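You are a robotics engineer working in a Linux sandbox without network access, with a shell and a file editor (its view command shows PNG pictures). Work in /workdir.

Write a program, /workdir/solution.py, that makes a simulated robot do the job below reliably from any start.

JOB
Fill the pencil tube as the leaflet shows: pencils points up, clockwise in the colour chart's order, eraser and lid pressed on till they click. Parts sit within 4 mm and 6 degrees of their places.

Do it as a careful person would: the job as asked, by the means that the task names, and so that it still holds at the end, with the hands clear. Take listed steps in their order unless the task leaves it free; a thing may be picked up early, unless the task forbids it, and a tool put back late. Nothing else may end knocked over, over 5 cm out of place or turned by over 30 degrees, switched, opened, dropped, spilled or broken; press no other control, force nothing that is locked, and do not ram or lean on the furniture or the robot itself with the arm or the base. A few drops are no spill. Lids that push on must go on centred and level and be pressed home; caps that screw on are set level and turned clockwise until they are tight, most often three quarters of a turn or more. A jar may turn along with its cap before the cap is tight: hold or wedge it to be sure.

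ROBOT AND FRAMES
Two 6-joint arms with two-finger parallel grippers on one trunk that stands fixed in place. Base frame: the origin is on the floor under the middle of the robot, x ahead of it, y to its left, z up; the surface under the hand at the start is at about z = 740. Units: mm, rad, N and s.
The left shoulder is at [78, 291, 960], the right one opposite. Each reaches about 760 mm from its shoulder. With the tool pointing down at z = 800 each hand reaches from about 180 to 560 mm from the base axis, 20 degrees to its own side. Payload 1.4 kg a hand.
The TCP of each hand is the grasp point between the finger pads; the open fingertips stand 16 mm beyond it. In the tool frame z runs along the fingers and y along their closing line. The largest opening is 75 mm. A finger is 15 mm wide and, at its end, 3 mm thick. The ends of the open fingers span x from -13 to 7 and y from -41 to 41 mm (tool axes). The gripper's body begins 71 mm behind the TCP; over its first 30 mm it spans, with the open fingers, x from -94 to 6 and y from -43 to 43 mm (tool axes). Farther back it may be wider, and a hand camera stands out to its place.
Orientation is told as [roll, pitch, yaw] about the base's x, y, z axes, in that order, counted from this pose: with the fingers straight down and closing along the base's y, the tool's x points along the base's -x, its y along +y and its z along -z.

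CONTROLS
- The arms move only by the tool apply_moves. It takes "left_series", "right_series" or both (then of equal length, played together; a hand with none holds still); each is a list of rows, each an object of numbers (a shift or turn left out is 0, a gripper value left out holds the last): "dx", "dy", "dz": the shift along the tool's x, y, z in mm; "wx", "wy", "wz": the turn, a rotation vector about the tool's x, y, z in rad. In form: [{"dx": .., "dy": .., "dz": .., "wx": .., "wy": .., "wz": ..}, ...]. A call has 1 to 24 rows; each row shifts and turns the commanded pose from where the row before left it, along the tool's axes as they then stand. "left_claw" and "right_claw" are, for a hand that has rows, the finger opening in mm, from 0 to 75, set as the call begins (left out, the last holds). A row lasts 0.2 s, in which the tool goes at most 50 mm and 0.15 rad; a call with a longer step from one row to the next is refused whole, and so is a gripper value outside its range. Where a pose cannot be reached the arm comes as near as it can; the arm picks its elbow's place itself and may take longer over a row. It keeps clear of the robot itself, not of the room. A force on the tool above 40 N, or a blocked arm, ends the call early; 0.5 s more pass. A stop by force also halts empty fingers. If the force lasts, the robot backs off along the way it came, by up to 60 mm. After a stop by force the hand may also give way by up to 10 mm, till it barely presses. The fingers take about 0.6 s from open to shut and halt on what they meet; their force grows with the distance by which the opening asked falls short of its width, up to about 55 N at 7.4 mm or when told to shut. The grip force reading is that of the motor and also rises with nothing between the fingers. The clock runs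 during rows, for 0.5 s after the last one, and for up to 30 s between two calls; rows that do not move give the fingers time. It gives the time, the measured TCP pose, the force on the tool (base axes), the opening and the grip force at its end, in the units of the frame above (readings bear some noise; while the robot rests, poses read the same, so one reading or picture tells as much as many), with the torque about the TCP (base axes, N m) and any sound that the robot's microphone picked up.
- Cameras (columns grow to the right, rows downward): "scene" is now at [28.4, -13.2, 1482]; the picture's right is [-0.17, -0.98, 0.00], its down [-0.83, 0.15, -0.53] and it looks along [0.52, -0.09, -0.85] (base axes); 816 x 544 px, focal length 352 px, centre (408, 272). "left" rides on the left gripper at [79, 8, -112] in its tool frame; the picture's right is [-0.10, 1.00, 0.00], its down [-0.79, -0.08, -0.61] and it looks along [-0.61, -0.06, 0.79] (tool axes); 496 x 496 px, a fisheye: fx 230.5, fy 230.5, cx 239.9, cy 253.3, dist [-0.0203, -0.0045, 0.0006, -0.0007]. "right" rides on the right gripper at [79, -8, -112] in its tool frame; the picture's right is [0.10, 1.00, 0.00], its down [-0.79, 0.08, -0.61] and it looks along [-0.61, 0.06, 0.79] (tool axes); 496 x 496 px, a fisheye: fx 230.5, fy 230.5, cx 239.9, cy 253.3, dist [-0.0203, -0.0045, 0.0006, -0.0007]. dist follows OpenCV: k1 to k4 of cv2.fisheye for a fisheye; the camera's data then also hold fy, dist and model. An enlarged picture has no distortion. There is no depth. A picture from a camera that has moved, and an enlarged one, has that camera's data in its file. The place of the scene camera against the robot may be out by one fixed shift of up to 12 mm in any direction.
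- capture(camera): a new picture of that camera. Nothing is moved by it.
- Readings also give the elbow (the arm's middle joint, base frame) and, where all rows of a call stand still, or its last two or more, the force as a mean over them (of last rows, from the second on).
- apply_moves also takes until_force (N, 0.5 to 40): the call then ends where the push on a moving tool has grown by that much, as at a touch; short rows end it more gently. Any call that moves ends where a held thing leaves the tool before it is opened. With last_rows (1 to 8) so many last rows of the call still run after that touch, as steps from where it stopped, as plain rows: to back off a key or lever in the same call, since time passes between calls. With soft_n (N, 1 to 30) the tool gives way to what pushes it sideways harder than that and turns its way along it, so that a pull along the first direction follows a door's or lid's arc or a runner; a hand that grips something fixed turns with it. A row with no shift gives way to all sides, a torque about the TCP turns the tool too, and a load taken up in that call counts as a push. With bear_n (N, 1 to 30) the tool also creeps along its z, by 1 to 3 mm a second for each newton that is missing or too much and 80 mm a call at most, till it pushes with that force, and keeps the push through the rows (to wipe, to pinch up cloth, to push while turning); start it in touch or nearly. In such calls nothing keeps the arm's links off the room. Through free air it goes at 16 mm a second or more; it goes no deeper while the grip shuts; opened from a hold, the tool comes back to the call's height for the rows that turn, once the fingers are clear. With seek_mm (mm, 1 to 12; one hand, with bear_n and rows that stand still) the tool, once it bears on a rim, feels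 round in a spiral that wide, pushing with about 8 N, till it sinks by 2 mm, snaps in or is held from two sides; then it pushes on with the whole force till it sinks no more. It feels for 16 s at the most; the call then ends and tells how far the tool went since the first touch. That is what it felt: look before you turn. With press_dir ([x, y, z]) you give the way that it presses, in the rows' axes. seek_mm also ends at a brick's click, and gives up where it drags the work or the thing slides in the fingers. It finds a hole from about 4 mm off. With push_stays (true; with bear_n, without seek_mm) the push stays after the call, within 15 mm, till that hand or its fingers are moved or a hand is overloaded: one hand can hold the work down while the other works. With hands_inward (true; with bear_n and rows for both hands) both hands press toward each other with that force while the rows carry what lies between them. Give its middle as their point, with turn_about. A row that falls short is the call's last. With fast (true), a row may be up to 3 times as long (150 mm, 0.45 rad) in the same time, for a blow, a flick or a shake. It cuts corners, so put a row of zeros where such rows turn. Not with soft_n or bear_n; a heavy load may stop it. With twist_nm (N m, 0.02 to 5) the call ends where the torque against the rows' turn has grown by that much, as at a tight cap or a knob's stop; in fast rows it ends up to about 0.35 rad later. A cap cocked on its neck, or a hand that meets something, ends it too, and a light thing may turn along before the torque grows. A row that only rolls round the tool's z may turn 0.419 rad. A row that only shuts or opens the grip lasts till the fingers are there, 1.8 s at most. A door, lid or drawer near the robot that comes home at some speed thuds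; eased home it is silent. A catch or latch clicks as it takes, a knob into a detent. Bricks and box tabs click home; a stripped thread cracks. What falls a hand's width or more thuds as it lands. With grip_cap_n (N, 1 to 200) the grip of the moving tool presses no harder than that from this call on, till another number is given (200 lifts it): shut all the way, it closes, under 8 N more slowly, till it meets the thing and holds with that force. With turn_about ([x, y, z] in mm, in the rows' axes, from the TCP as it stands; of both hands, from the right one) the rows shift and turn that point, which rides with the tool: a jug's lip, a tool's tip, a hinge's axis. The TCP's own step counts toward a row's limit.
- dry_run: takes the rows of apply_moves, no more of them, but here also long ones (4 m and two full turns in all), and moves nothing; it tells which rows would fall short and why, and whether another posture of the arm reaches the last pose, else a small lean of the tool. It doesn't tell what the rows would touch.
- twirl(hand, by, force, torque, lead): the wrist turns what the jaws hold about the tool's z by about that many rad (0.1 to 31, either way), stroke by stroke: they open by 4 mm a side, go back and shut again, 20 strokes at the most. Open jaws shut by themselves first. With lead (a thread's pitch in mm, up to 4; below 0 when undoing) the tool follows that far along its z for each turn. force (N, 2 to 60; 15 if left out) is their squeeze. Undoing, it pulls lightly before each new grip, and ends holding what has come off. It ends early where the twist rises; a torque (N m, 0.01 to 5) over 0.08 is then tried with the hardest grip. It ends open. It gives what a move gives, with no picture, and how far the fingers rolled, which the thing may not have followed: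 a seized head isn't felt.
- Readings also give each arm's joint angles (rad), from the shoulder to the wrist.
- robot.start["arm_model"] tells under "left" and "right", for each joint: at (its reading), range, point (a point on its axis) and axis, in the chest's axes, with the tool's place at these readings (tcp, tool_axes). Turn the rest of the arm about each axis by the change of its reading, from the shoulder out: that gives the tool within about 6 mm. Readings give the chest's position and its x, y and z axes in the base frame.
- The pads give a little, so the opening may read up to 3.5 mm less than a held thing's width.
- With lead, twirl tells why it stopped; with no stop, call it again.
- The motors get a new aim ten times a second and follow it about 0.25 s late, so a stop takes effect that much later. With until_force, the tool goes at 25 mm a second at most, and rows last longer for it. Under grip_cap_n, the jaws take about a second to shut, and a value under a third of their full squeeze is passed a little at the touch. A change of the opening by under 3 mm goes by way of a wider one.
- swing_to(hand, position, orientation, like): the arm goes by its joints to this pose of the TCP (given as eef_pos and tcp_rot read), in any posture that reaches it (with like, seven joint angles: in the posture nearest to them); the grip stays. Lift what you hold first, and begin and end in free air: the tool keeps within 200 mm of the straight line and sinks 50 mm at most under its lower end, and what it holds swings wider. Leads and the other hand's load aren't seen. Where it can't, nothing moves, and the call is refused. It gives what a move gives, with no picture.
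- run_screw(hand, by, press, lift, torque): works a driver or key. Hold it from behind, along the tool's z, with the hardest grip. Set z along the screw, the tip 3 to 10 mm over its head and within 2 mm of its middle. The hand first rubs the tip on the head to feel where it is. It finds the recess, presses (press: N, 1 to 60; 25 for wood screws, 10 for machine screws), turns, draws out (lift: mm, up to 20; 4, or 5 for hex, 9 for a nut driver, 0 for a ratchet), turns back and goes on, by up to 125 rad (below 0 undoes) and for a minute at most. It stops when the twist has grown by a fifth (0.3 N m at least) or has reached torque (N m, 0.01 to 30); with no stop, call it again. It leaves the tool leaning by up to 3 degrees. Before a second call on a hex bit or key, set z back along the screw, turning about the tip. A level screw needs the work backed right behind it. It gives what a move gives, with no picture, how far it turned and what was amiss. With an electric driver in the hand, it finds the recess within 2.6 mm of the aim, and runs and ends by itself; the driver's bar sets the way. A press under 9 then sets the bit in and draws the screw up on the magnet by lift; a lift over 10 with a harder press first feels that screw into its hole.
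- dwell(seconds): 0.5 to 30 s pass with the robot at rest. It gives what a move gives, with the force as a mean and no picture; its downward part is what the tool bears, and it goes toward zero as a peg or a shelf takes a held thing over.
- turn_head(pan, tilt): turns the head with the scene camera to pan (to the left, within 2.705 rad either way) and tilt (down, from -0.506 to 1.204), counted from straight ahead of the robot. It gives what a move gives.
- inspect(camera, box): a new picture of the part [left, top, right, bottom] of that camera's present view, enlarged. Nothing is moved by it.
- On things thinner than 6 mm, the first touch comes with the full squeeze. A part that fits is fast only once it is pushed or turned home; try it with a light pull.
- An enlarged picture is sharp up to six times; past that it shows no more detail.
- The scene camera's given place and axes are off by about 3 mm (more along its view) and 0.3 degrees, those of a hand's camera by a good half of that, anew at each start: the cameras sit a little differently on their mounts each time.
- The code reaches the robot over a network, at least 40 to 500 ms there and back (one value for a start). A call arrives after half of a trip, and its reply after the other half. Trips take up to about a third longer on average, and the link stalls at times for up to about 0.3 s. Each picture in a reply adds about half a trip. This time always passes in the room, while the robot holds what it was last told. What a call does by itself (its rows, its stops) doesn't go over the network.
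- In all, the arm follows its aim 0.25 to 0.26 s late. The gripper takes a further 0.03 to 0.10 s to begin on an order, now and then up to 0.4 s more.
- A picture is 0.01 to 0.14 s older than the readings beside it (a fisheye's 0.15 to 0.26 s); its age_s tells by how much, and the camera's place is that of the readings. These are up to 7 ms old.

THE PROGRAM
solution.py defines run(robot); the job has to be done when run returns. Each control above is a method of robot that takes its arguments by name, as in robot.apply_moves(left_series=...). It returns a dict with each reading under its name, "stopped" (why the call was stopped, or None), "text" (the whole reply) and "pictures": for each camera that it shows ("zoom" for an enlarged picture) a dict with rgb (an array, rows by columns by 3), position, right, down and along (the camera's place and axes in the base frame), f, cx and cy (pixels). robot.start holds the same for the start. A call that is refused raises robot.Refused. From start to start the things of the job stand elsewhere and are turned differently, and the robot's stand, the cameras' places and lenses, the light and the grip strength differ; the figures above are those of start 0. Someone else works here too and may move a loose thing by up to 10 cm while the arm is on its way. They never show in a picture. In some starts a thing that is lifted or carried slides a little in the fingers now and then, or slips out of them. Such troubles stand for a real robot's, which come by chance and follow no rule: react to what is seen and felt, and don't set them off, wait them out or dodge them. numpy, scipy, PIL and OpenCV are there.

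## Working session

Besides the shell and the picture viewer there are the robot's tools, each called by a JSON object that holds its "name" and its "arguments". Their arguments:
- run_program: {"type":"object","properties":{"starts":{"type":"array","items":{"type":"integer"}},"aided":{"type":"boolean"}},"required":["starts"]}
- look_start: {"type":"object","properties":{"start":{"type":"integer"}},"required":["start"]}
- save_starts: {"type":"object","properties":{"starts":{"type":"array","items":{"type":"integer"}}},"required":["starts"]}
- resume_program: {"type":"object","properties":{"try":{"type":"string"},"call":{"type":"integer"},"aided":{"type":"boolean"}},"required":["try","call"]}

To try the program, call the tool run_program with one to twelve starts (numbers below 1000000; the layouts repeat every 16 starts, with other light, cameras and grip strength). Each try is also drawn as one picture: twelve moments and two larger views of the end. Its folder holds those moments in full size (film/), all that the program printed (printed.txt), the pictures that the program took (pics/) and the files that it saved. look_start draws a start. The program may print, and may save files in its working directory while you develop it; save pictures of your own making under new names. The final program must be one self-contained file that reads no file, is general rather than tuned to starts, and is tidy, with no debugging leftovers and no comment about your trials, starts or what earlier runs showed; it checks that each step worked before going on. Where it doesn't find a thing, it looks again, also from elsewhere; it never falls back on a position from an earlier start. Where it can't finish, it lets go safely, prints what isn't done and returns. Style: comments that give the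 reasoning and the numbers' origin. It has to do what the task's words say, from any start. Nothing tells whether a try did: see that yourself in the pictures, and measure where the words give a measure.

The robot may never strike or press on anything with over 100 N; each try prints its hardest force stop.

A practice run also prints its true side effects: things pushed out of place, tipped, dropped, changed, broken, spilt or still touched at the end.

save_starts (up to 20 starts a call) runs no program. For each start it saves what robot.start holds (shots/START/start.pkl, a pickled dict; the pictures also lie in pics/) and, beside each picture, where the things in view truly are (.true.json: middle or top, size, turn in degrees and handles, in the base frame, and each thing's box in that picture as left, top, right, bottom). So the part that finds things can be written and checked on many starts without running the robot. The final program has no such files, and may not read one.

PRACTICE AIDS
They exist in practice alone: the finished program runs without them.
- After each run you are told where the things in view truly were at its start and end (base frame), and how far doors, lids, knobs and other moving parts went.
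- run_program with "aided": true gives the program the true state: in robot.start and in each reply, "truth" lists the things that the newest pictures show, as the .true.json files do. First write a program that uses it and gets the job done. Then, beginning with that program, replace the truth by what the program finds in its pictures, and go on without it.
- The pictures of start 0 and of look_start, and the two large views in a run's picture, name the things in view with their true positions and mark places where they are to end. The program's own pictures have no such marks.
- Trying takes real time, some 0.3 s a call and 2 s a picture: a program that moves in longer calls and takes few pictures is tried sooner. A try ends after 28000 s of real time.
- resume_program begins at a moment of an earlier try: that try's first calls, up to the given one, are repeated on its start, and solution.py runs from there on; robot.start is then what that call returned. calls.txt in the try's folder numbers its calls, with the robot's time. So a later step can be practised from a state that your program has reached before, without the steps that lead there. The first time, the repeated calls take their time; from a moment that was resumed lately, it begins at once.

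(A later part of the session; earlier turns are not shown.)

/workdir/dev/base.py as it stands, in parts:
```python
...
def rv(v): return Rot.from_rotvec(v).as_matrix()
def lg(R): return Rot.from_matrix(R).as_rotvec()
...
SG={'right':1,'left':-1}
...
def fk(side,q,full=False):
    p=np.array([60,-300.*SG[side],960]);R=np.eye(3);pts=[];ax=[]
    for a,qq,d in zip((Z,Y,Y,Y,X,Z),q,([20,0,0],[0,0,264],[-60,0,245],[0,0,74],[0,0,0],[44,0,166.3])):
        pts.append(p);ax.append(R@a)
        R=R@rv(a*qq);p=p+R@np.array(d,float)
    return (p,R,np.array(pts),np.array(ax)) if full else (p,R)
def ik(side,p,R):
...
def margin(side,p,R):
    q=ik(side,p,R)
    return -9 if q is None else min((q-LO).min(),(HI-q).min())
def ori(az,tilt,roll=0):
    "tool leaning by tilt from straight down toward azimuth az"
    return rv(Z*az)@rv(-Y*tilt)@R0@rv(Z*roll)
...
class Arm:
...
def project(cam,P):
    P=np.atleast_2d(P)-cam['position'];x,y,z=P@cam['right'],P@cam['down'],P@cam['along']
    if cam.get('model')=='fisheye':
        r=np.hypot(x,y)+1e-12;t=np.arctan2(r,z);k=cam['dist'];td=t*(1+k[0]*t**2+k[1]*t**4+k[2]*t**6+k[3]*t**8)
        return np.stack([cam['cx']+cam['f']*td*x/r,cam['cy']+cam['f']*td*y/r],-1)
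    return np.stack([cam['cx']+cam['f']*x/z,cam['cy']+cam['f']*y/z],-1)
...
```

{"name": "run_program", "arguments": {"starts": [2], "aided": true}}

```text
start 2: the program ran to its end; ended at 43 s after 47 calls; force stops 0; side effects: none; picture: runs/004_start2/film.png
truly, at the start (base frame, mm): round stone holder middle [459.0, -99.0, 755.0], turned 98.0 degrees; short card tube middle [550.0, -284.0, 790.0], turned 104.0 degrees; ten-hole insert middle [378.0, -262.0, 796.0], turned 13.0 degrees; red drawing pencil middle [520.0, 151.0, 761.0], turned -90.0 degrees; orange drawing pencil middle [520.0, 55.0, 761.0], turned -90.0 degrees; yellow drawing pencil middle [520.0, 223.0, 761.0], turned -90.0 degrees; green drawing pencil middle [520.0, 103.0, 761.0], turned -90.0 degrees; teal drawing pencil middle [520.0, 7.0, 761.0], turned -90.0 degrees; blue drawing pencil middle [520.0, 175.0, 761.0], turned -90.0 degrees; purple drawing pencil middle [520.0, 79.0, 761.0], turned -90.0 degrees; pink drawing pencil middle [520.0, 199.0, 761.0], turned -90.0 degrees; brown drawing pencil middle [520.0, 31.0, 761.0], turned -90.0 degrees; black drawing pencil middle [520.0, 127.0, 761.0], turned -90.0 degrees; round cap eraser middle [649.0, -183.0, 752.0], turned 30.0 degrees; tall clear lid middle [422.0, -488.0, 801.0], turned -89.0 degrees; pencil tray middle [520.0, 115.0, 750.0], turned -90.0 degrees
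truly, at the end (base frame, mm): round stone holder middle [459.0, -99.0, 755.0], turned 98.0 degrees; short card tube middle [550.0, -284.0, 790.0], turned 104.0 degrees; ten-hole insert middle [378.0, -262.0, 796.0], turned 13.0 degrees; red drawing pencil middle [520.0, 151.0, 761.0], turned -90.0 degrees; orange drawing pencil middle [520.0, 55.0, 761.0], turned -90.0 degrees; yellow drawing pencil middle [520.0, 223.0, 761.0], turned -90.0 degrees; green drawing pencil middle [520.0, 103.0, 761.0], turned -90.0 degrees; teal drawing pencil middle [520.0, 7.0, 761.0], turned -90.0 degrees; blue drawing pencil middle [520.0, 175.0, 761.0], turned -90.0 degrees; purple drawing pencil middle [520.0, 79.0, 761.0], turned -90.0 degrees; pink drawing pencil middle [520.0, 199.0, 761.0], turned -90.0 degrees; brown drawing pencil middle [520.0, 31.0, 761.0], turned -90.0 degrees; black drawing pencil middle [520.0, 127.0, 761.0], turned -90.0 degrees; round cap eraser middle [649.0, -183.0, 752.0], turned 30.0 degrees; tall clear lid middle [422.0, -488.0, 801.0], turned -89.0 degrees; tube tray middle [515.0, -290.0, 747.0], turned -90.0 degrees
r 2.13 times; it has an f, cx and cy of its own {'position': array([ 350. , -160.7,  945.7]), 'right': array([-0.528,  0.848, -0.035]), 'down': array([0.396, 0.282, 0.874]), 'along': array([ 0.751,  0.448, -0.485]), 'f': 490.9, 'cx': 247.6, 'cy': 543.6, 'age_s': 0.22} (496, 496, 3) 3.2650301456451416
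rack [491.24   -0.007 848.162] 1.3624880078211992
rack 2.44 times; it has an f, cx and cy of its own {'position': array([388.6, -83.6, 892.4]), 'right': array([-0.625,  0.778, -0.061]), 'down': array([0.124, 0.177, 0.976]), 'along': array([ 0.771,  0.602, -0.207]), 'f': 562.2, 'cx': 222.1, 'cy': 585.3, 'age_s': 0.213} (496, 496, 3) 3.089510440826416
grip1 3.89 times; it has an f, cx and cy of its own {'position': array([  19.4,  -30.9, 1478.9]), 'right': array([-0.427, -0.904,  0.   ]), 'down': array([-0.785,  0.371, -0.496]), 'along': array([ 0.448, -0.212, -0.868]), 'f': 1476.4, 'cx': 606.2, 'cy': 501.3, 'age_s': 0.031} (544, 816, 3) 3.2486584186553955
grip2 2.18 times; it has an f, cx and cy of its own {'position': array([ 244.4,  201.2, 1036.9]), 'right': array([0.753, 0.655, 0.059]), 'down': array([ 0.108, -0.213,  0.971]), 'along': array([ 0.649, -0.725, -0.231]), 'f': 503.6, 'cx': 404.7, 'cy': 198.2, 'age_s': 0.195} (496, 496, 3) 3.616629123687744
grip3 3.23 times; it has an f, cx and cy of its own {'position': array([ 359.8, -168.6,  922.4]), 'right': array([-0.507,  0.856, -0.102]), 'down': array([-0.296, -0.062,  0.953]), 'along': array([0.809, 0.514, 0.285]), 'f': 745.3, 'cx': 251.3, 'cy': 319.7, 'age_s': 0.199} (496, 496, 3) 2.7371673583984375
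grip4 2.38 times; it has an f, cx and cy of its own {'position': array([ 359.7, -168.8,  922.2]), 'right': array([-0.507,  0.856, -0.103]), 'down': array([-0.296, -0.061,  0.953]), 'along': array([0.81 , 0.513, 0.284]), 'f': 548.4, 'cx': 247.5, 'cy': 303.3, 'age_s': 0.206} (496, 496, 3) 2.7760612964630127
grip5 5.69 times; it has an f, cx and cy of its own {'position': array([ 359.6, -168.9,  921.9]), 'right': array([-0.507,  0.856, -0.102]), 'down': array([-0.295, -0.061,  0.953]), 'along': array([0.81 , 0.513, 0.284]), 'f': 1311.4, 'cx': 247.4, 'cy': 357.5, 'age_s': 0.192} (496, 496, 3) 2.5611934661865234
grip6 5.68 times; it has an f, cx and cy of its own {'position': array([ 244. ,  201.2, 1036.5]), 'right': array([0.754, 0.654, 0.059]), 'down': array([ 0.108, -0.213,  0.971]), 'along': array([ 0.648, -0.726, -0.232]), 'f': 1309.5, 'cx': 367.3, 'cy': 231.8, 'age_s': 0.207} (496, 496, 3) 2.599285364151001
```

```bash
cd /workdir; head -c 700 runs/004_start2/printed.txt; cat > dev/mont.py <<'E'
import sys,cv2,numpy as np
def mont(ims,out,cols=3,h=496,labels=None):
    L=[]
    for i,im in enumerate(ims):
        lab=labels[i] if labels else None
        if isinstance(im,str):
            lab=lab or im.split('/')[-1];im=cv2.imread(im)
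        else: im=np.ascontiguousarray(im[:,:,::-1])
        im=cv2.resize(im,(int(im.shape[1]*h/im.shape[0]),h),interpolation=cv2.INTER_AREA)
        if lab: cv2.putText(im,str(lab),(4,16),0,.5,(0,255,255),1)
        L.append(im)
    R=[np.hstack(L[i:i+cols]) for i in range(0,len(L),cols)]
    w=max(r.shape[1] for r in R)
    cv2.imwrite(out,np.vstack([np.pad(r,((0,0),(0,w-r.shape[1]),(0,0))) for r in R]),[1,90])
if __name__=='__main__':
    mont(sys.argv[3:],'/workdir/v/a.jpg',int(sys.argv[1]),int(sys.argv[2]))
E
cd runs/004_start2; python3 ../../dev/mont.py 3 496 lid.png insert.png tube.png eraser.png holder.png rack.png; cp ../../v/a.jpg ../../v/b.jpg;  python3 ../../dev/mont.py 3 496 grip?.png
```

```text
[{'name': 'round stone holder', 'centre': [459.0, -99.0, 755.0], 'size': [116.0, 116.0, 30.0], 'yaw': 98.0, 'tilt': 0, 'foot_top_z': [740.0, 770.0]}, {'name': 'short card tube', 'centre': [550.0, -284.0, 790.0], 'size': [57.0, 57.0, 88.0], 'yaw': 104.0, 'tilt': 0, 'foot_top_z': [746.0, 834.0]}, {'name': 'ten-hole insert', 'centre': [378.0, -262.0, 796.0], 'size': [50.0, 50.0, 112.0], 'yaw': 13.0, 'tilt': 0, 'foot_top_z': [740.0, 852.0]}, {'name': 'red drawing pencil', 'centre': [520.0, 151.0, 761.0], 'size': [8.0, 7.0, 175.0], 'yaw': -90.0, 'tilt': 90, 'foot_top_z': [758.0, 765.0]}, {'name': '
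lid [ 362.081 -456.882  911.877] 0.5065218298732761
lid 2.43 times; it has an f, cx and cy of its o
```

View /workdir/v/b.jpg

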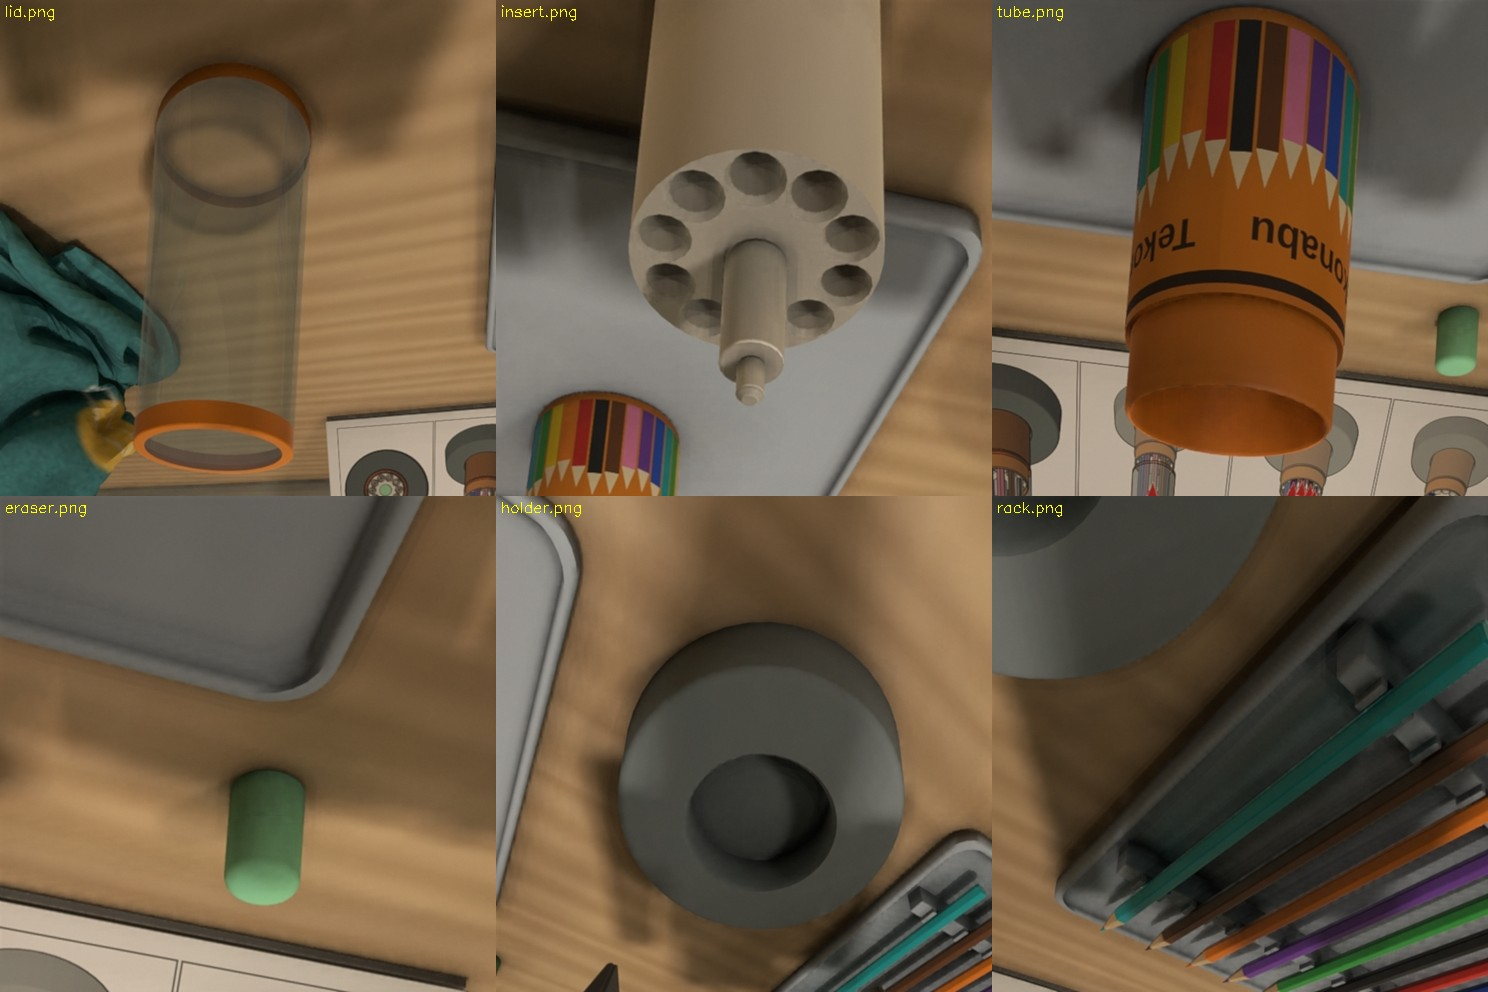

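View /workdir/v/a.jpg

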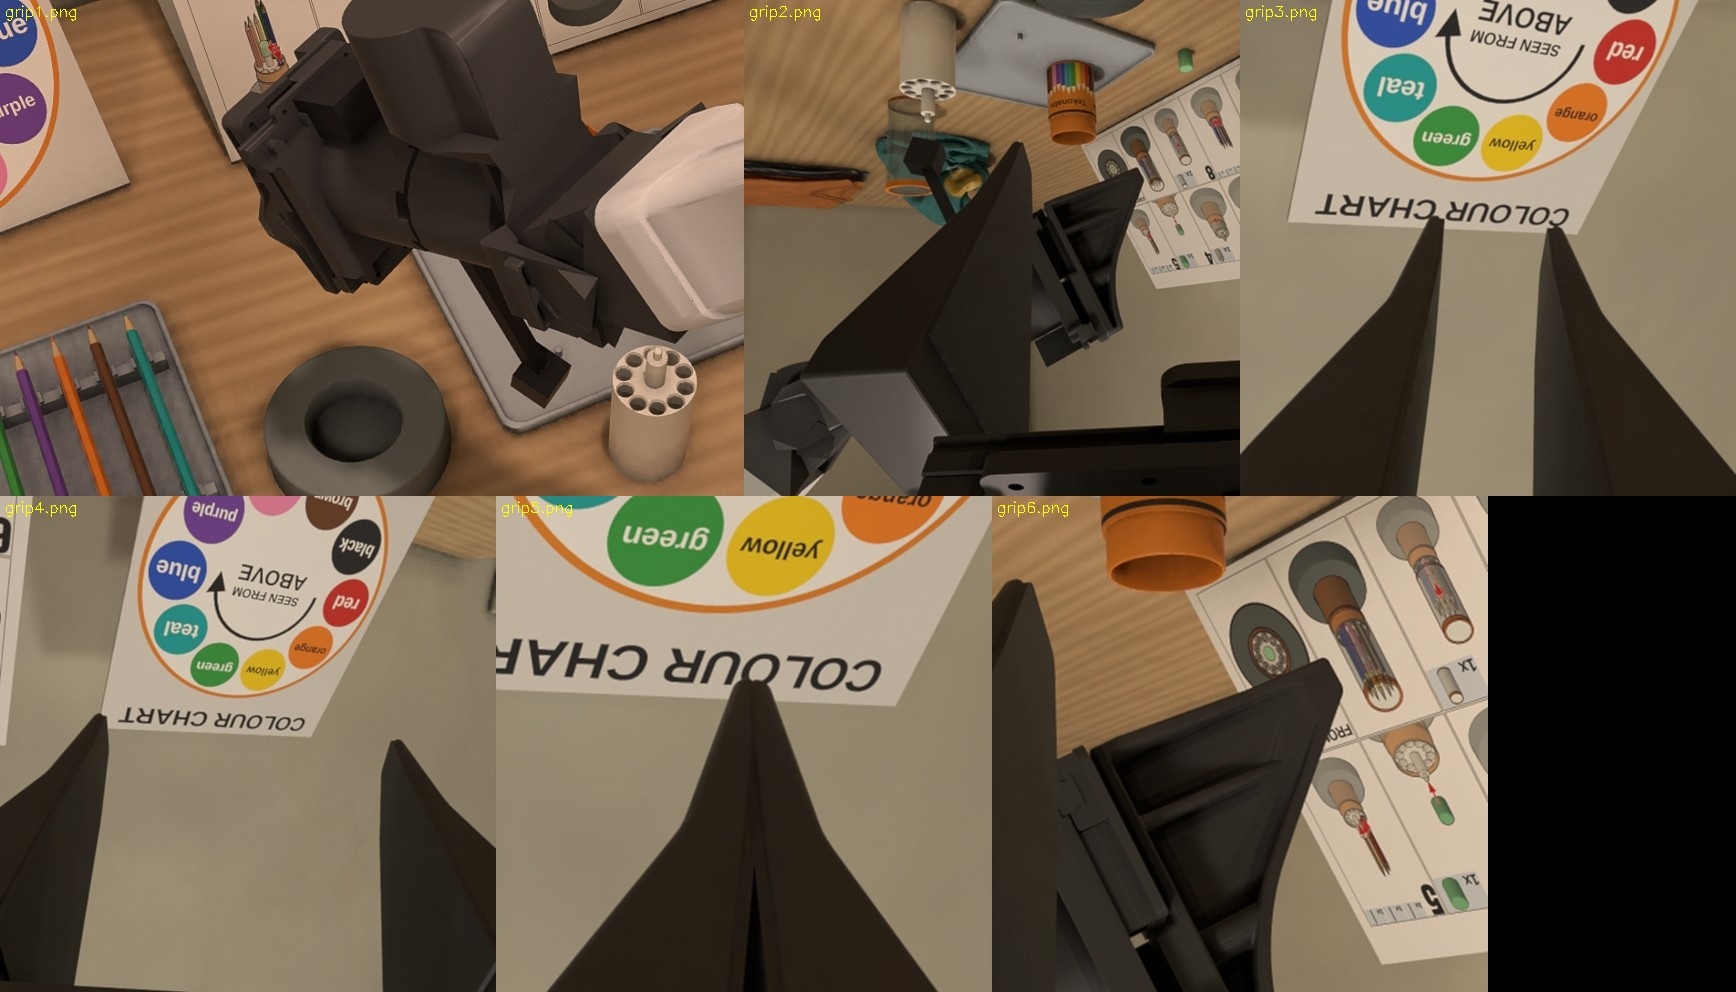

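```bash
cd /workdir/dev && cat > fit0.py <<'E'
from base import *
import cv2,json
from scipy.optimize import least_squares
from scipy.ndimage import map_coordinates,gaussian_filter1d
def loadpic(stem):
    c=json.load(open(stem+'.json'));c={k:(np.array(v) if isinstance(v,list) else v) for k,v in c.items()}
    c['rgb']=cv2.imread(stem+'.png')[:,:,::-1].copy();return c
def unit(v): return v/np.linalg.norm(v,axis=-1,keepdims=True)
def basis(a):
    u=unit(np.cross(Y,a) if abs(a[1])<.9 else np.cross(Z,a));return u,np.cross(a,u)
def moved(cam,d):
    c=dict(cam);R=rv(d[3:]);c['position']=cam['position']+d[:3]
    for k in('right','down','along'):c[k]=R@cam[k]
    return c
def ring(o,a,r,z,eye,lo=0,hi=360,n=48):
    "angles counted from the side facing the eye"
    u=eye-o;u=unit(u-a*(u@a));v=np.cross(a,u);t=np.radians(lo+(hi-lo)*(np.arange(n)+.5)/n)[:,None]
    return o+a*z+r*(u*np.cos(t)+v*np.sin(t)),-u*np.sin(t)+v*np.cos(t)
def sides(o,a,r,z0,z1,eye,n=12):
    u=eye-o;u=u-a*(u@a);D=np.linalg.norm(u);u=u/D;v=np.cross(a,u);c=r/D;s=np.sqrt(1-c*c)
    z=(z0+(z1-z0)*(np.arange(n)+.5)/n)[:,None]
    P=np.vstack([o+a*z+r*(u*c+k*v*s) for k in(1,-1)]);return P,np.tile(a,(2*n,1))
def normals(cam,P,T):
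    p=project(cam,P);t=unit(project(cam,P+.1*T)-p);return p,np.stack([-t[:,1],t[:,0]],1)
def edges(cam,p,n,W):
    im=cam['rgb'].astype(np.float32);s=np.arange(-W-2,W+2.01,.5);t=np.stack([n[:,1],-n[:,0]],1)
    prof=0
    for k in(-2,-1,0,1,2):
        q=(p+k*t)[:,None]+s[None,:,None]*n[:,None]
        prof=prof+cv2.remap(im,q[...,0].astype(np.float32),q[...,1].astype(np.float32),cv2.INTER_LINEAR,borderMode=cv2.BORDER_REPLICATE)/5
    g=np.linalg.norm(gaussian_filter1d(prof,1.5,axis=1,order=1),axis=2)*2
    i=np.argmax((g*np.exp(-.5*(s/W)**2))[:,4:-4],1)+4;k=np.arange(len(p))
    for _ in range(2): i=np.clip(i+(g[k,i+1]>g[k,i])-(g[k,i-1]>g[k,i]).astype(int),2,len(s)-3)
    a,b,c=g[k,i-1],g[k,i],g[k,i+1];d=s[i]+.25*(a-c)/np.minimum(a-2*b+c,-1e-6)
    h,w=im.shape[:2];ok=(b>=a)&(b>=c)&(b>1.)&(p[:,0]>3)&(p[:,1]>3)&(p[:,0]<w-4)&(p[:,1]<h-4)
    return p+np.clip(d,-W,W)[:,None]*n,ok,b
def fit(model,x0,sig,Ws=(12,8,5,3,2),verbose=False):
    "model(x)-> list of (cam,P,T)"
    x=np.array(x0,float);x0=x.copy();sig=np.array(sig,float)
    for W in Ws:
        obs=[]
        for cam,P,T in model(x):
            p,n=normals(cam,P,T);e,ok,b=edges(cam,p,n,W);obs.append((e,n,ok))
        def res(x):
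            return np.concatenate([(((project(cam,P)-e)*n).sum(1))[ok] for (cam,P,T),(e,n,ok) in zip(model(x),obs)])
        sc=max(W/4,.4)
        def f(u):
            r=res(x0+u*sig)/sc;return np.concatenate([np.sign(r)*np.sqrt(np.log1p(r*r)),u])
        x=x0+least_squares(f,(x-x0)/sig,diff_step=None,max_nfev=12).x*sig
    r=res(x)
    return x,(np.median(abs(r)),np.mean(abs(r)<.7),len(r))
def draw(cam,P,scale=1,col=(0,255,255)):
    im=cv2.resize(np.clip(cam['rgb']*1.3,0,255).astype(np.uint8),None,fx=scale,fy=scale,interpolation=cv2.INTER_CUBIC)
    for p in (project(cam,P)+.5)*scale-.5: cv2.circle(im,(int(p[0]*16),int(p[1]*16)),14,col,-1,cv2.LINE_AA,4)
    return im
def cat(L): return np.vstack([l[0] for l in L]),np.vstack([l[1] for l in L])
E
cat > geo1.py <<'E'
from fit0 import *
from mont import mont
d='../runs/002_start2/pics/'
cams={k:loadpic(d+f'{i:03d}_zoom') for k,i in dict(tray=6,holder=7,tube=8,insert=9,lid=10,eraser=11).items()}
O=dict(holder=[459,-99,740],tube=[550,-284,746],insert=[378,-262,740],lid=[422,-488,740],eraser=[649,-183,740])
def shape(k,o,e):
    o=np.array(o,float)
    if k=='holder': return cat([ring(o,Z,58,29,e,100,260),ring(o,Z,58,0,e,-70,70),ring(o,Z,31,30,e)])
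    if k=='tube': return cat([ring(o,Z,27,88,e),ring(o,Z,28,0,e,-80,80),sides(o,Z,28,0,60,e)])
    if k=='insert': return cat([ring(o,Z,25,80,e),ring(o,Z,25,0,e,-80,80),sides(o,Z,25,0,80,e),ring(o,Z,6.5,103,e),ring(o,Z,2.5,112,e),ring(o,Z,19,80,e)])
    if k=='lid': return cat([ring(o,Z,29.5,122,e),ring(o,Z,29.5,0,e),sides(o,Z,29,0,120,e)])
    if k=='eraser': return cat([ring(o,Z,8.5,24,e),ring(o,Z,8.5,0,e,-80,80),sides(o,Z,8.5,0,24,e)])
mont([draw(cams[k],shape(k,O[k],cams[k]['position'])[0]) for k in O],'../v/a.jpg',3,400)
E
python3 geo1.py
```

```text
(no output)
```

View /workdir/v/a.jpg

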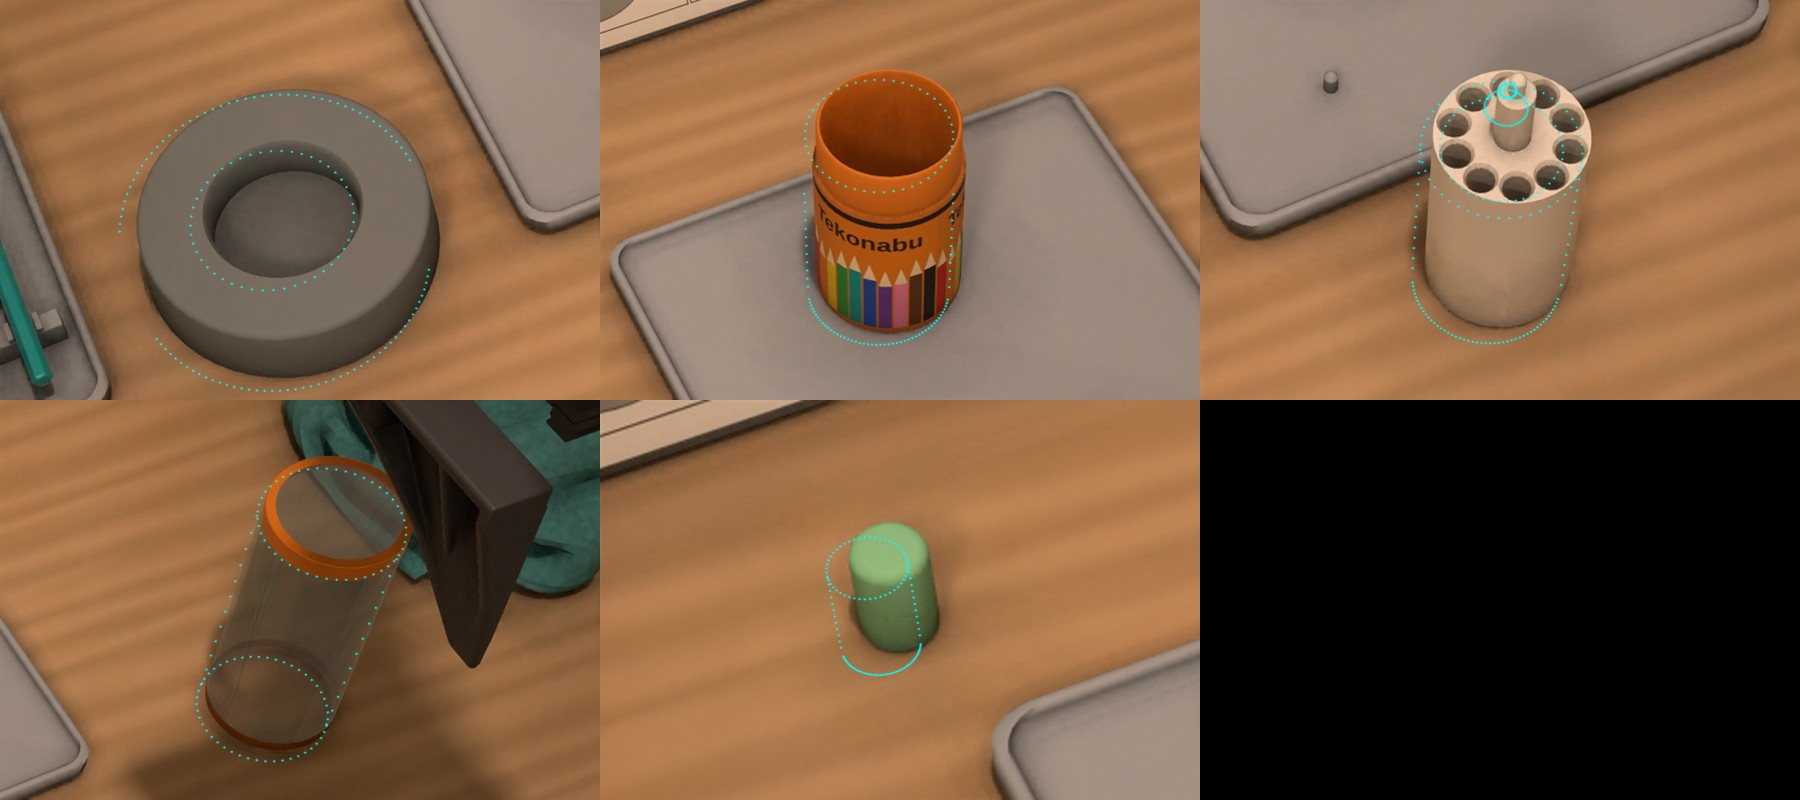

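```bash
cd /workdir/dev && cat > geo2.py <<'E'
from fit0 import *
from mont import mont
d='../runs/002_start2/pics/'
cams={k:loadpic(d+f'{i:03d}_zoom') for k,i in dict(tray=6,holder=7,tube=8,insert=9,lid=10,eraser=11).items()}
log=pickle.load(open('../runs/004_start2/log.pkl','rb'))
hc={t[:-1]:r['pictures']['zoom'] for t,c,r,*_ in log if t.endswith('z')}
O=dict(holder=[459,-99,740],tube=[550,-284,746],insert=[378,-262,740],lid=[422,-488,740],eraser=[649,-183,740])
D=dict(holder=dict(R=58,zt=28.5,zb=0,rh=30.5,rf=29.5,zf=8),tube=dict(rn=26.5,ri=25.5,R=28,zb=0,zs=66),insert=dict(R=25,H=82,rp=6.5,zp=103,rr=19,rh=5.3,spin=.22,zb=0,rpin=2.5),
  lid=dict(R=29.5,rt=28.5,ri=24.5,zr=114,Rb=29,zb=0,zb2=4),eraser=dict(R=8,zt=22.5,zb=0))
def shape(k,o,e,g):
    o=np.array(o,float);a=Z
    if k=='holder': return cat([ring(o,a,g['R'],g['zt'],e,110,250),ring(o,a,g['R'],g['zb'],e,-60,60),ring(o,a,g['rh'],30,e),ring(o,a,g['rf'],g['zf'],e,130,230,20)])
    if k=='tube': return cat([ring(o,a,g['rn'],88,e,100,260),ring(o,a,g['ri'],88,e,-80,80),ring(o,a,g['R'],g['zb'],e,-70,70),sides(o,a,g['R'],0,60,e),sides(o,a,g['rn'],76,86,e,6)])
    if k=='insert':
        L=[ring(o,a,g['R'],g['H'],e,-140,140),ring(o,a,g['R'],g['zb'],e,-70,70),sides(o,a,g['R'],4,78,e),ring(o,a,g['rp'],g['zp'],e,-90,90,12),sides(o,a,g['rp'],85,101,e,6),sides(o,a,g['rpin'],105,109,e,4)]
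        for i in range(10):
            t=g['spin']+i*np.pi/5;L.append(ring(o+g['rr']*np.array([np.cos(t),np.sin(t),0]),a,g['rh'],g['H'],e,n=12))
        return cat(L)
    if k=='lid': return cat([ring(o,a,g['rt'],122,e,110,250,24),ring(o,a,g['ri'],122,e),ring(o,a,g['R'],g['zr'],e,-70,70,24),ring(o,a,g['Rb'],g['zb'],e,-70,70,24),ring(o,a,g['Rb'],g['zb2'],e,-70,70,24)])
    if k=='eraser': return cat([ring(o,a,g['R'],g['zt'],e,110,250,16),ring(o,a,g['R'],g['zb'],e,-80,80,16),sides(o,a,g['R'],1,21,e)])
def coarse(cam,P,T,W=50):
    g=cv2.GaussianBlur(cam['rgb'].astype(np.float32),(0,0),2);gx,gy=cv2.Sobel(g,-1,1,0),cv2.Sobel(g,-1,0,1)
    p,n=normals(cam,P,T);best=(-1,);h,w=g.shape[:2]
    for du in range(-W,W+1,2):
      for dv in range(-W,W+1,2):
        u=np.clip(p[:,0]+du,0,w-1).astype(int);v=np.clip(p[:,1]+dv,0,h-1).astype(int)
        s=np.minimum(np.linalg.norm(gx[v,u]*n[:,:1]+gy[v,u]*n[:,1:],axis=1),30).mean()
        if s>best[0]:best=(s,du,dv)
    z=((P-cam['position'])@cam['along']).mean()
    return -(best[1]*cam['right']+best[2]*cam['down'])*z/cam['f']
ims=[]
for k in O:
    keys=list(D[k]);cs=[cams[k],hc[k]]
    cs=[moved(c,np.r_[coarse(c,*shape(k,O[k],c['position'],D[k])),0,0,0]) for c in cs]
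    def model(x):
        g=dict(zip(keys,x[12:]));out=[]
        for i,c in enumerate(cs):
            c=moved(c,x[6*i:6*i+6]);out.append((c,*shape(k,O[k],c['position'],g)))
        return out
    x=np.r_[np.zeros(12),[D[k][a] for a in keys]]
    x,q=fit(model,x,[2]*3+[.003]*3+[5]*3+[.03]*3+[.01]*len(keys),(14,10,6))
    x,q=fit(model,x,[.5]*3+[.001]*3+[5]*3+[.03]*3+[1 if a!='spin' else .1 for a in keys],(6,4,3,2))
    print(k,q,dict(zip(keys,x[12:].round(2).tolist())));print('   ',cs[0]['position']-cams[k]['position']+x[:3],cs[1]['position']-hc[k]['position']+x[6:9],np.degrees(x[9:12]))
    for i,(c,P,T) in enumerate(model(x)):
        im=draw(c,P);p=project(c,P).mean(0).astype(int);im=np.pad(im,((250,250),(250,250),(0,0)))[p[1]:p[1]+500,p[0]:p[0]+500];ims.append(im)
mont(ims[:8],'../v/a.jpg',4,470)
E
python3 geo2.py
```

```text
holder (np.float64(0.24146021800444517), np.float64(0.8117283950617284), 324) {'R': 57.72, 'zt': 25.97, 'zb': -0.08, 'rh': 30.68, 'rf': 29.85, 'zf': 8.9}
    [-3.135  5.613  2.198] [ 3.765 -3.736 -1.648] [-1.446  2.132 -0.021]
tube (np.float64(0.26391287047177014), np.float64(0.8333333333333334), 354) {'rn': 26.9, 'ri': 25.22, 'R': 28.53, 'zb': 1.38, 'zs': 66.0}
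    [-5.168  4.958  0.15 ] [ 1.942  1.026 -3.421] [ 0.143  2.253 -0.106]
insert (np.float64(0.17567997497723734), np.float64(0.8218029350104822), 477) {'R': 24.77, 'H': 82.05, 'rp': 6.07, 'zp': 102.38, 'rr': 18.62, 'rh': 5.52, 'spin': 0.23, 'zb': 0.47, 'rpin': 2.6}
    [-5.116  4.804 10.843] [ 0.845 -1.834  1.171] [-0.215  2.16  -0.346]
lid (np.float64(0.09009401432068206), np.float64(0.9198606271777003), 287) {'R': 29.25, 'rt': 29.18, 'ri': 25.31, 'zr': 113.93, 'Rb': 29.31, 'zb': 0.68, 'zb2': 5.53}
    [ 0.908 -0.024 -4.7  ] [ 5.076  5.21  -5.311] [ 1.871  1.686 -0.232]
eraser (np.float64(0.3000665383050395), np.float64(0.7636363636363637), 110) {'R': 8.43, 'zt': 22.01, 'zb': 0.32}
    [ 0.296  4.763 -4.542] [ 2.11  -4.105 -7.886] [-0.212  1.666 -0.091]
```

View /workdir/v/a.jpg

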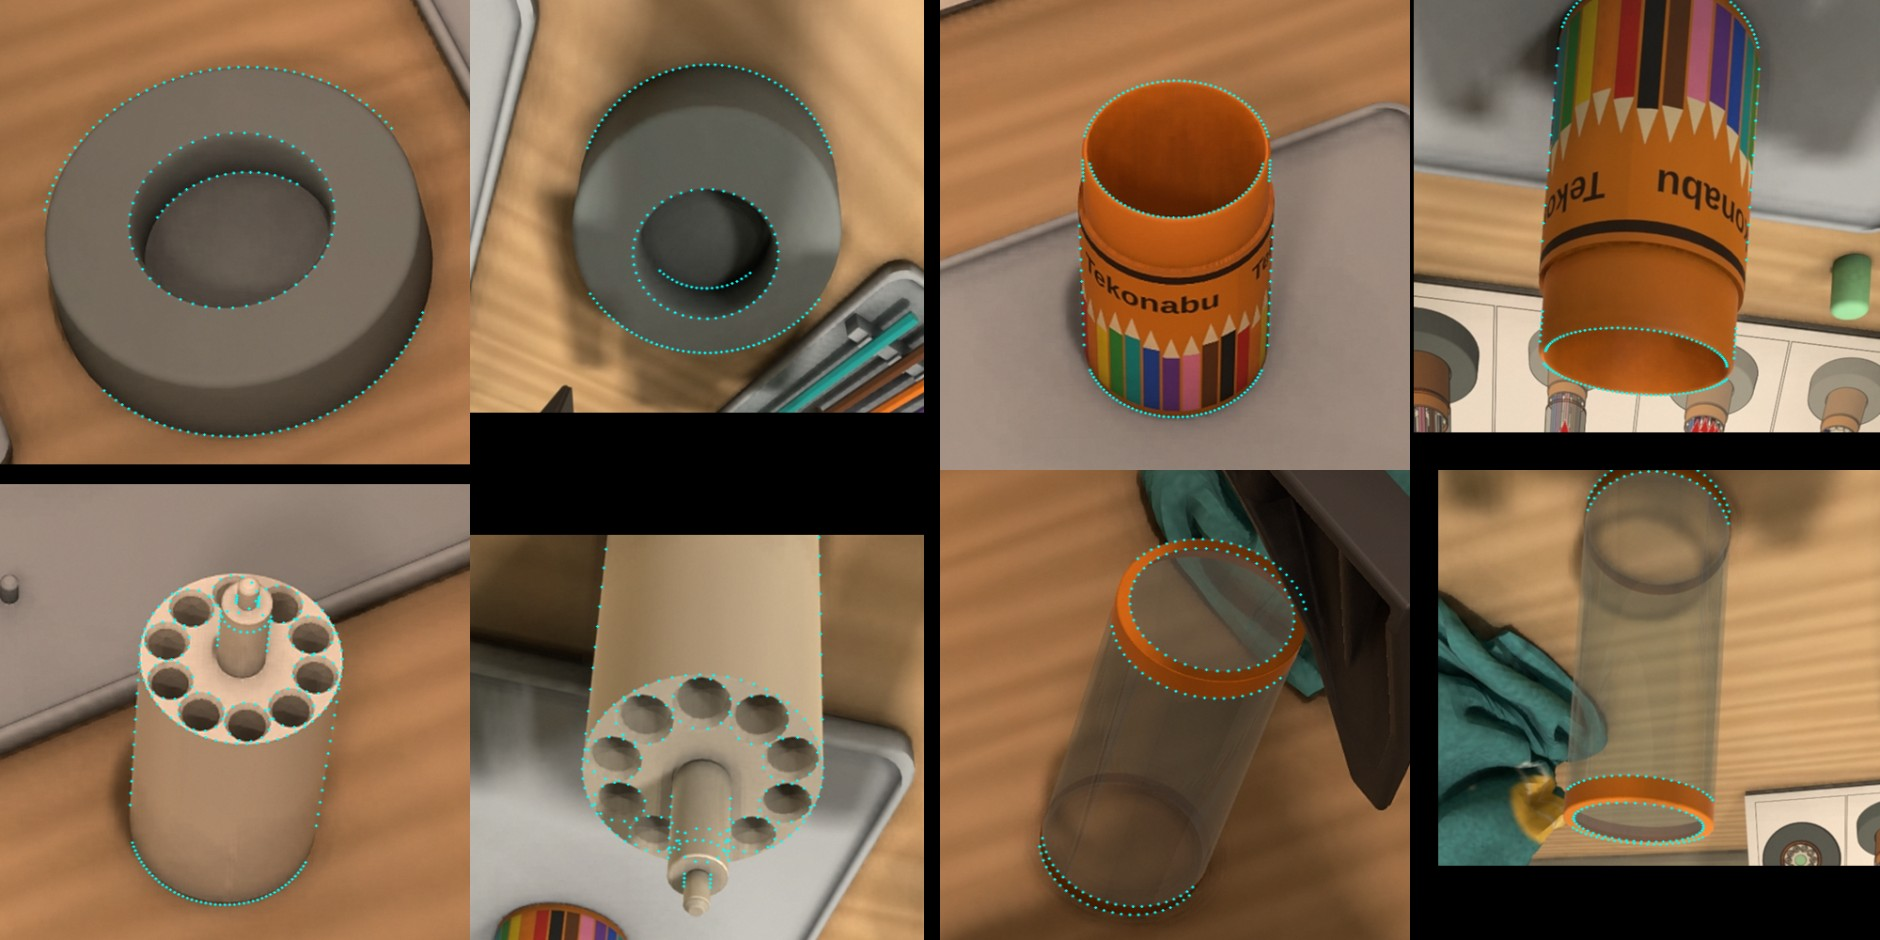

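```bash
cd /workdir && cat > solution.py <<'E'
import sys,os,time
sys.path.insert(0,'/workdir/dev')
from base import *
from PIL import Image
def run(robot):
    A=Arm(robot,'right');B=Arm(robot,'left');log=[];moves=[]
    T={t['name']:np.array(t['centre']) for t in robot.start['truth']}
    rng=np.random.default_rng(1)
    def go(a,p,R=None,**kw):
        r0=a.r;r=a.go(p,R,**kw);moves.append((a.side,a.p,a.R,r0,r))
    def snap(tag,a,P=None,half=42):
        cam=a.side
        r=robot.capture(camera=cam);c=r['pictures'][cam]
        log.append((tag,cam,r,a.p,a.R))
        if P is not None:
            u,v=project(c,np.array(P,float))[0]
            r=robot.inspect(camera=cam,box=[int(u-half),int(v-half),int(u+half),int(v+half)])
            z=r['pictures']['zoom'];log.append((tag+'z',cam,r,a.p,a.R))
            Image.fromarray(z['rgb']).save(tag+'.png')
    for a,o in ((A,B),(B,A)):
        s=SG[a.side]
        go(o,[260,460*s,1020],ori(.5*s,0))
        n=0
        while n<24:
            p=np.array([rng.uniform(300,580),rng.uniform(-420,100) if s>0 else rng.uniform(-170,280),rng.uniform(950,1040)])
            az=np.arctan2(p[1]+300*s,p[0]-60)+rng.uniform(-.7,.7);R=ori(az,rng.uniform(0,1.1),rng.uniform(-.8,.8))
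            q=ik(a.side,p,R)
            if q is None or margin(a.side,p,R)<.2 or q[2]<.6: continue
            if min(margin(a.side,a.p+(p-a.p)*t,a.R@rv(lg(a.R.T@R)*t)) for t in np.linspace(0,1,10))<.02 and n: continue
            go(a,p,R,still=4);snap(f'{a.side}{n}',a);n+=1
    go(B,[260,460,1020],ori(.5,0))
    go(A,[450,-200,980],ori(.3,.7),still=4)
    q0=ik('right',A.p,A.R)
    for j in range(6):
        for k,d in enumerate((.06,.0,-.06,0.)):
            q=q0.copy();q[j]+=d;go(A,*fk('right',q),still=3)
            if k in(1,3): snap(f'h{j}{k}',A)
    pickle.dump((log,moves,robot.start),open('log.pkl','wb'))
E
```

```text
(no output)
```

{"name": "run_program", "arguments": {"starts": [2,18], "aided": true}}

```text
start 2: the program ran to its end; ended at 190 s after 136 calls; force stops 0; side effects: none; picture: runs/005_start2/film.png
truly, at the start (base frame, mm): round stone holder middle [459.0, -99.0, 755.0], turned 98.0 degrees; short card tube middle [550.0, -284.0, 790.0], turned 104.0 degrees; ten-hole insert middle [378.0, -262.0, 796.0], turned 13.0 degrees; red drawing pencil middle [520.0, 151.0, 761.0], turned -90.0 degrees; orange drawing pencil middle [520.0, 55.0, 761.0], turned -90.0 degrees; yellow drawing pencil middle [520.0, 223.0, 761.0], turned -90.0 degrees; green drawing pencil middle [520.0, 103.0, 761.0], turned -90.0 degrees; teal drawing pencil middle [520.0, 7.0, 761.0], turned -90.0 degrees; blue drawing pencil middle [520.0, 175.0, 761.0], turned -90.0 degrees; purple drawing pencil middle [520.0, 79.0, 761.0], turned -90.0 degrees; pink drawing pencil middle [520.0, 199.0, 761.0], turned -90.0 degrees; brown drawing pencil middle [520.0, 31.0, 761.0], turned -90.0 degrees; black drawing pencil middle [520.0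, 127.0, 761.0], turned -90.0 degrees; round cap eraser middle [649.0, -183.0, 752.0], turned 30.0 degrees; tall clear lid middle [422.0, -488.0, 801.0], turned -89.0 degrees; pencil tray middle [520.0, 115.0, 750.0], turned -90.0 degrees
truly, at the end (base frame, mm): round stone holder middle [459.0, -99.0, 755.0], turned 98.0 degrees; short card tube middle [550.0, -284.0, 790.0], turned 104.0 degrees; ten-hole insert middle [378.0, -262.0, 796.0], turned 13.0 degrees; red drawing pencil middle [520.0, 151.0, 761.0], turned -90.0 degrees; orange drawing pencil middle [520.0, 55.0, 761.0], turned -90.0 degrees; yellow drawing pencil middle [520.0, 223.0, 761.0], turned -90.0 degrees; green drawing pencil middle [520.0, 103.0, 761.0], turned -90.0 degrees; teal drawing pencil middle [520.0, 7.0, 761.0], turned -90.0 degrees; blue drawing pencil middle [520.0, 175.0, 761.0], turned -90.0 degrees; purple drawing pencil middle [520.0, 79.0, 761.0], turned -90.0 degrees; pink drawing pencil middle [520.0, 199.0, 761.0], turned -90.0 degrees; brown drawing pencil middle [520.0, 31.0, 761.0], turned -90.0 degrees; black drawing pencil middle [520.0, 127.0, 761.0], turned -90.0 degrees; round cap eraser middle [649.0, -183.0, 752.0], turned 30.0 degrees; tall clear lid middle [422.0, -488.0, 801.0], turned -89.0 degrees; tube tray middle [515.0, -290.0, 747.0], turned -90.0 degrees

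start 18: the program ran to its end; ended at 210 s after 136 calls; force stops 0; side effects: none; picture: runs/005_start18/film.png
truly, at the start (base frame, mm): round stone holder middle [459.0, -99.0, 755.0], turned 98.0 degrees; short card tube middle [550.0, -284.0, 790.0], turned 104.0 degrees; ten-hole insert middle [378.0, -262.0, 796.0], turned 13.0 degrees; red drawing pencil middle [520.0, 151.0, 761.0], turned -90.0 degrees; orange drawing pencil middle [520.0, 55.0, 761.0], turned -90.0 degrees; yellow drawing pencil middle [520.0, 223.0, 761.0], turned -90.0 degrees; green drawing pencil middle [520.0, 103.0, 761.0], turned -90.0 degrees; teal drawing pencil middle [520.0, 7.0, 761.0], turned -90.0 degrees; blue drawing pencil middle [520.0, 175.0, 761.0], turned -90.0 degrees; purple drawing pencil middle [520.0, 79.0, 761.0], turned -90.0 degrees; pink drawing pencil middle [520.0, 199.0, 761.0], turned -90.0 degrees; brown drawing pencil middle [520.0, 31.0, 761.0], turned -90.0 degrees; black drawing pencil middle [520.0, 127.0, 761.0], turned -90.0 degrees; round cap eraser middle [649.0, -183.0, 752.0], turned 30.0 degrees; tall clear lid middle [422.0, -488.0, 801.0], turned -89.0 degrees; pencil tray middle [520.0, 115.0, 750.0], turned -90.0 degrees
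truly, at the end (base frame, mm): round stone holder middle [459.0, -99.0, 755.0], turned 98.0 degrees; short card tube middle [550.0, -284.0, 790.0], turned 104.0 degrees; ten-hole insert middle [378.0, -262.0, 796.0], turned 13.0 degrees; red drawing pencil middle [520.0, 151.0, 761.0], turned -90.0 degrees; orange drawing pencil middle [520.0, 55.0, 761.0], turned -90.0 degrees; yellow drawing pencil middle [520.0, 223.0, 761.0], turned -90.0 degrees; green drawing pencil middle [520.0, 103.0, 761.0], turned -90.0 degrees; teal drawing pencil middle [520.0, 7.0, 761.0], turned -90.0 degrees; blue drawing pencil middle [520.0, 175.0, 761.0], turned -90.0 degrees; purple drawing pencil middle [520.0, 79.0, 761.0], turned -90.0 degrees; pink drawing pencil middle [520.0, 199.0, 761.0], turned -90.0 degrees; brown drawing pencil middle [520.0, 31.0, 761.0], turned -90.0 degrees; black drawing pencil middle [520.0, 127.0, 761.0], turned -90.0 degrees; round cap eraser middle [649.0, -183.0, 752.0], turned 30.0 degrees; tall clear lid middle [422.0, -488.0, 801.0], turned -89.0 degrees; tube tray middle [515.0, -290.0, 747.0], turned -90.0 degrees
```

```bash
cd /workdir; ls -l --time-style=full-iso runs/*/log.pkl runs/*/solution.py
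```

```text
-rw-r--r-- 1 agent agent      592 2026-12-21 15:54:38.109297270 +0000 runs/002_start2/solution.py
-rw-r--r-- 1 agent agent      788 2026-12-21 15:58:19.480468824 +0000 runs/003_start2/solution.py
-rw-r--r-- 1 agent agent 18972743 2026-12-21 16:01:27.508235919 +0000 runs/004_start2/log.pkl
-rw-r--r-- 1 agent agent     1791 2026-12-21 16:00:11.489235260 +0000 runs/004_start2/solution.py
-rw-r--r-- 1 agent agent 47627163 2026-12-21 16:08:32.568253734 +0000 runs/005_start18/log.pkl
-rw-r--r-- 1 agent agent     1807 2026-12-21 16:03:58.515230548 +0000 runs/005_start18/solution.py
-rw-r--r-- 1 agent agent 47627106 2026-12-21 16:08:13.768252946 +0000 runs/005_start2/log.pkl
-rw-r--r-- 1 agent agent     1807 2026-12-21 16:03:59.512523931 +0000 runs/005_start2/solution.py
```

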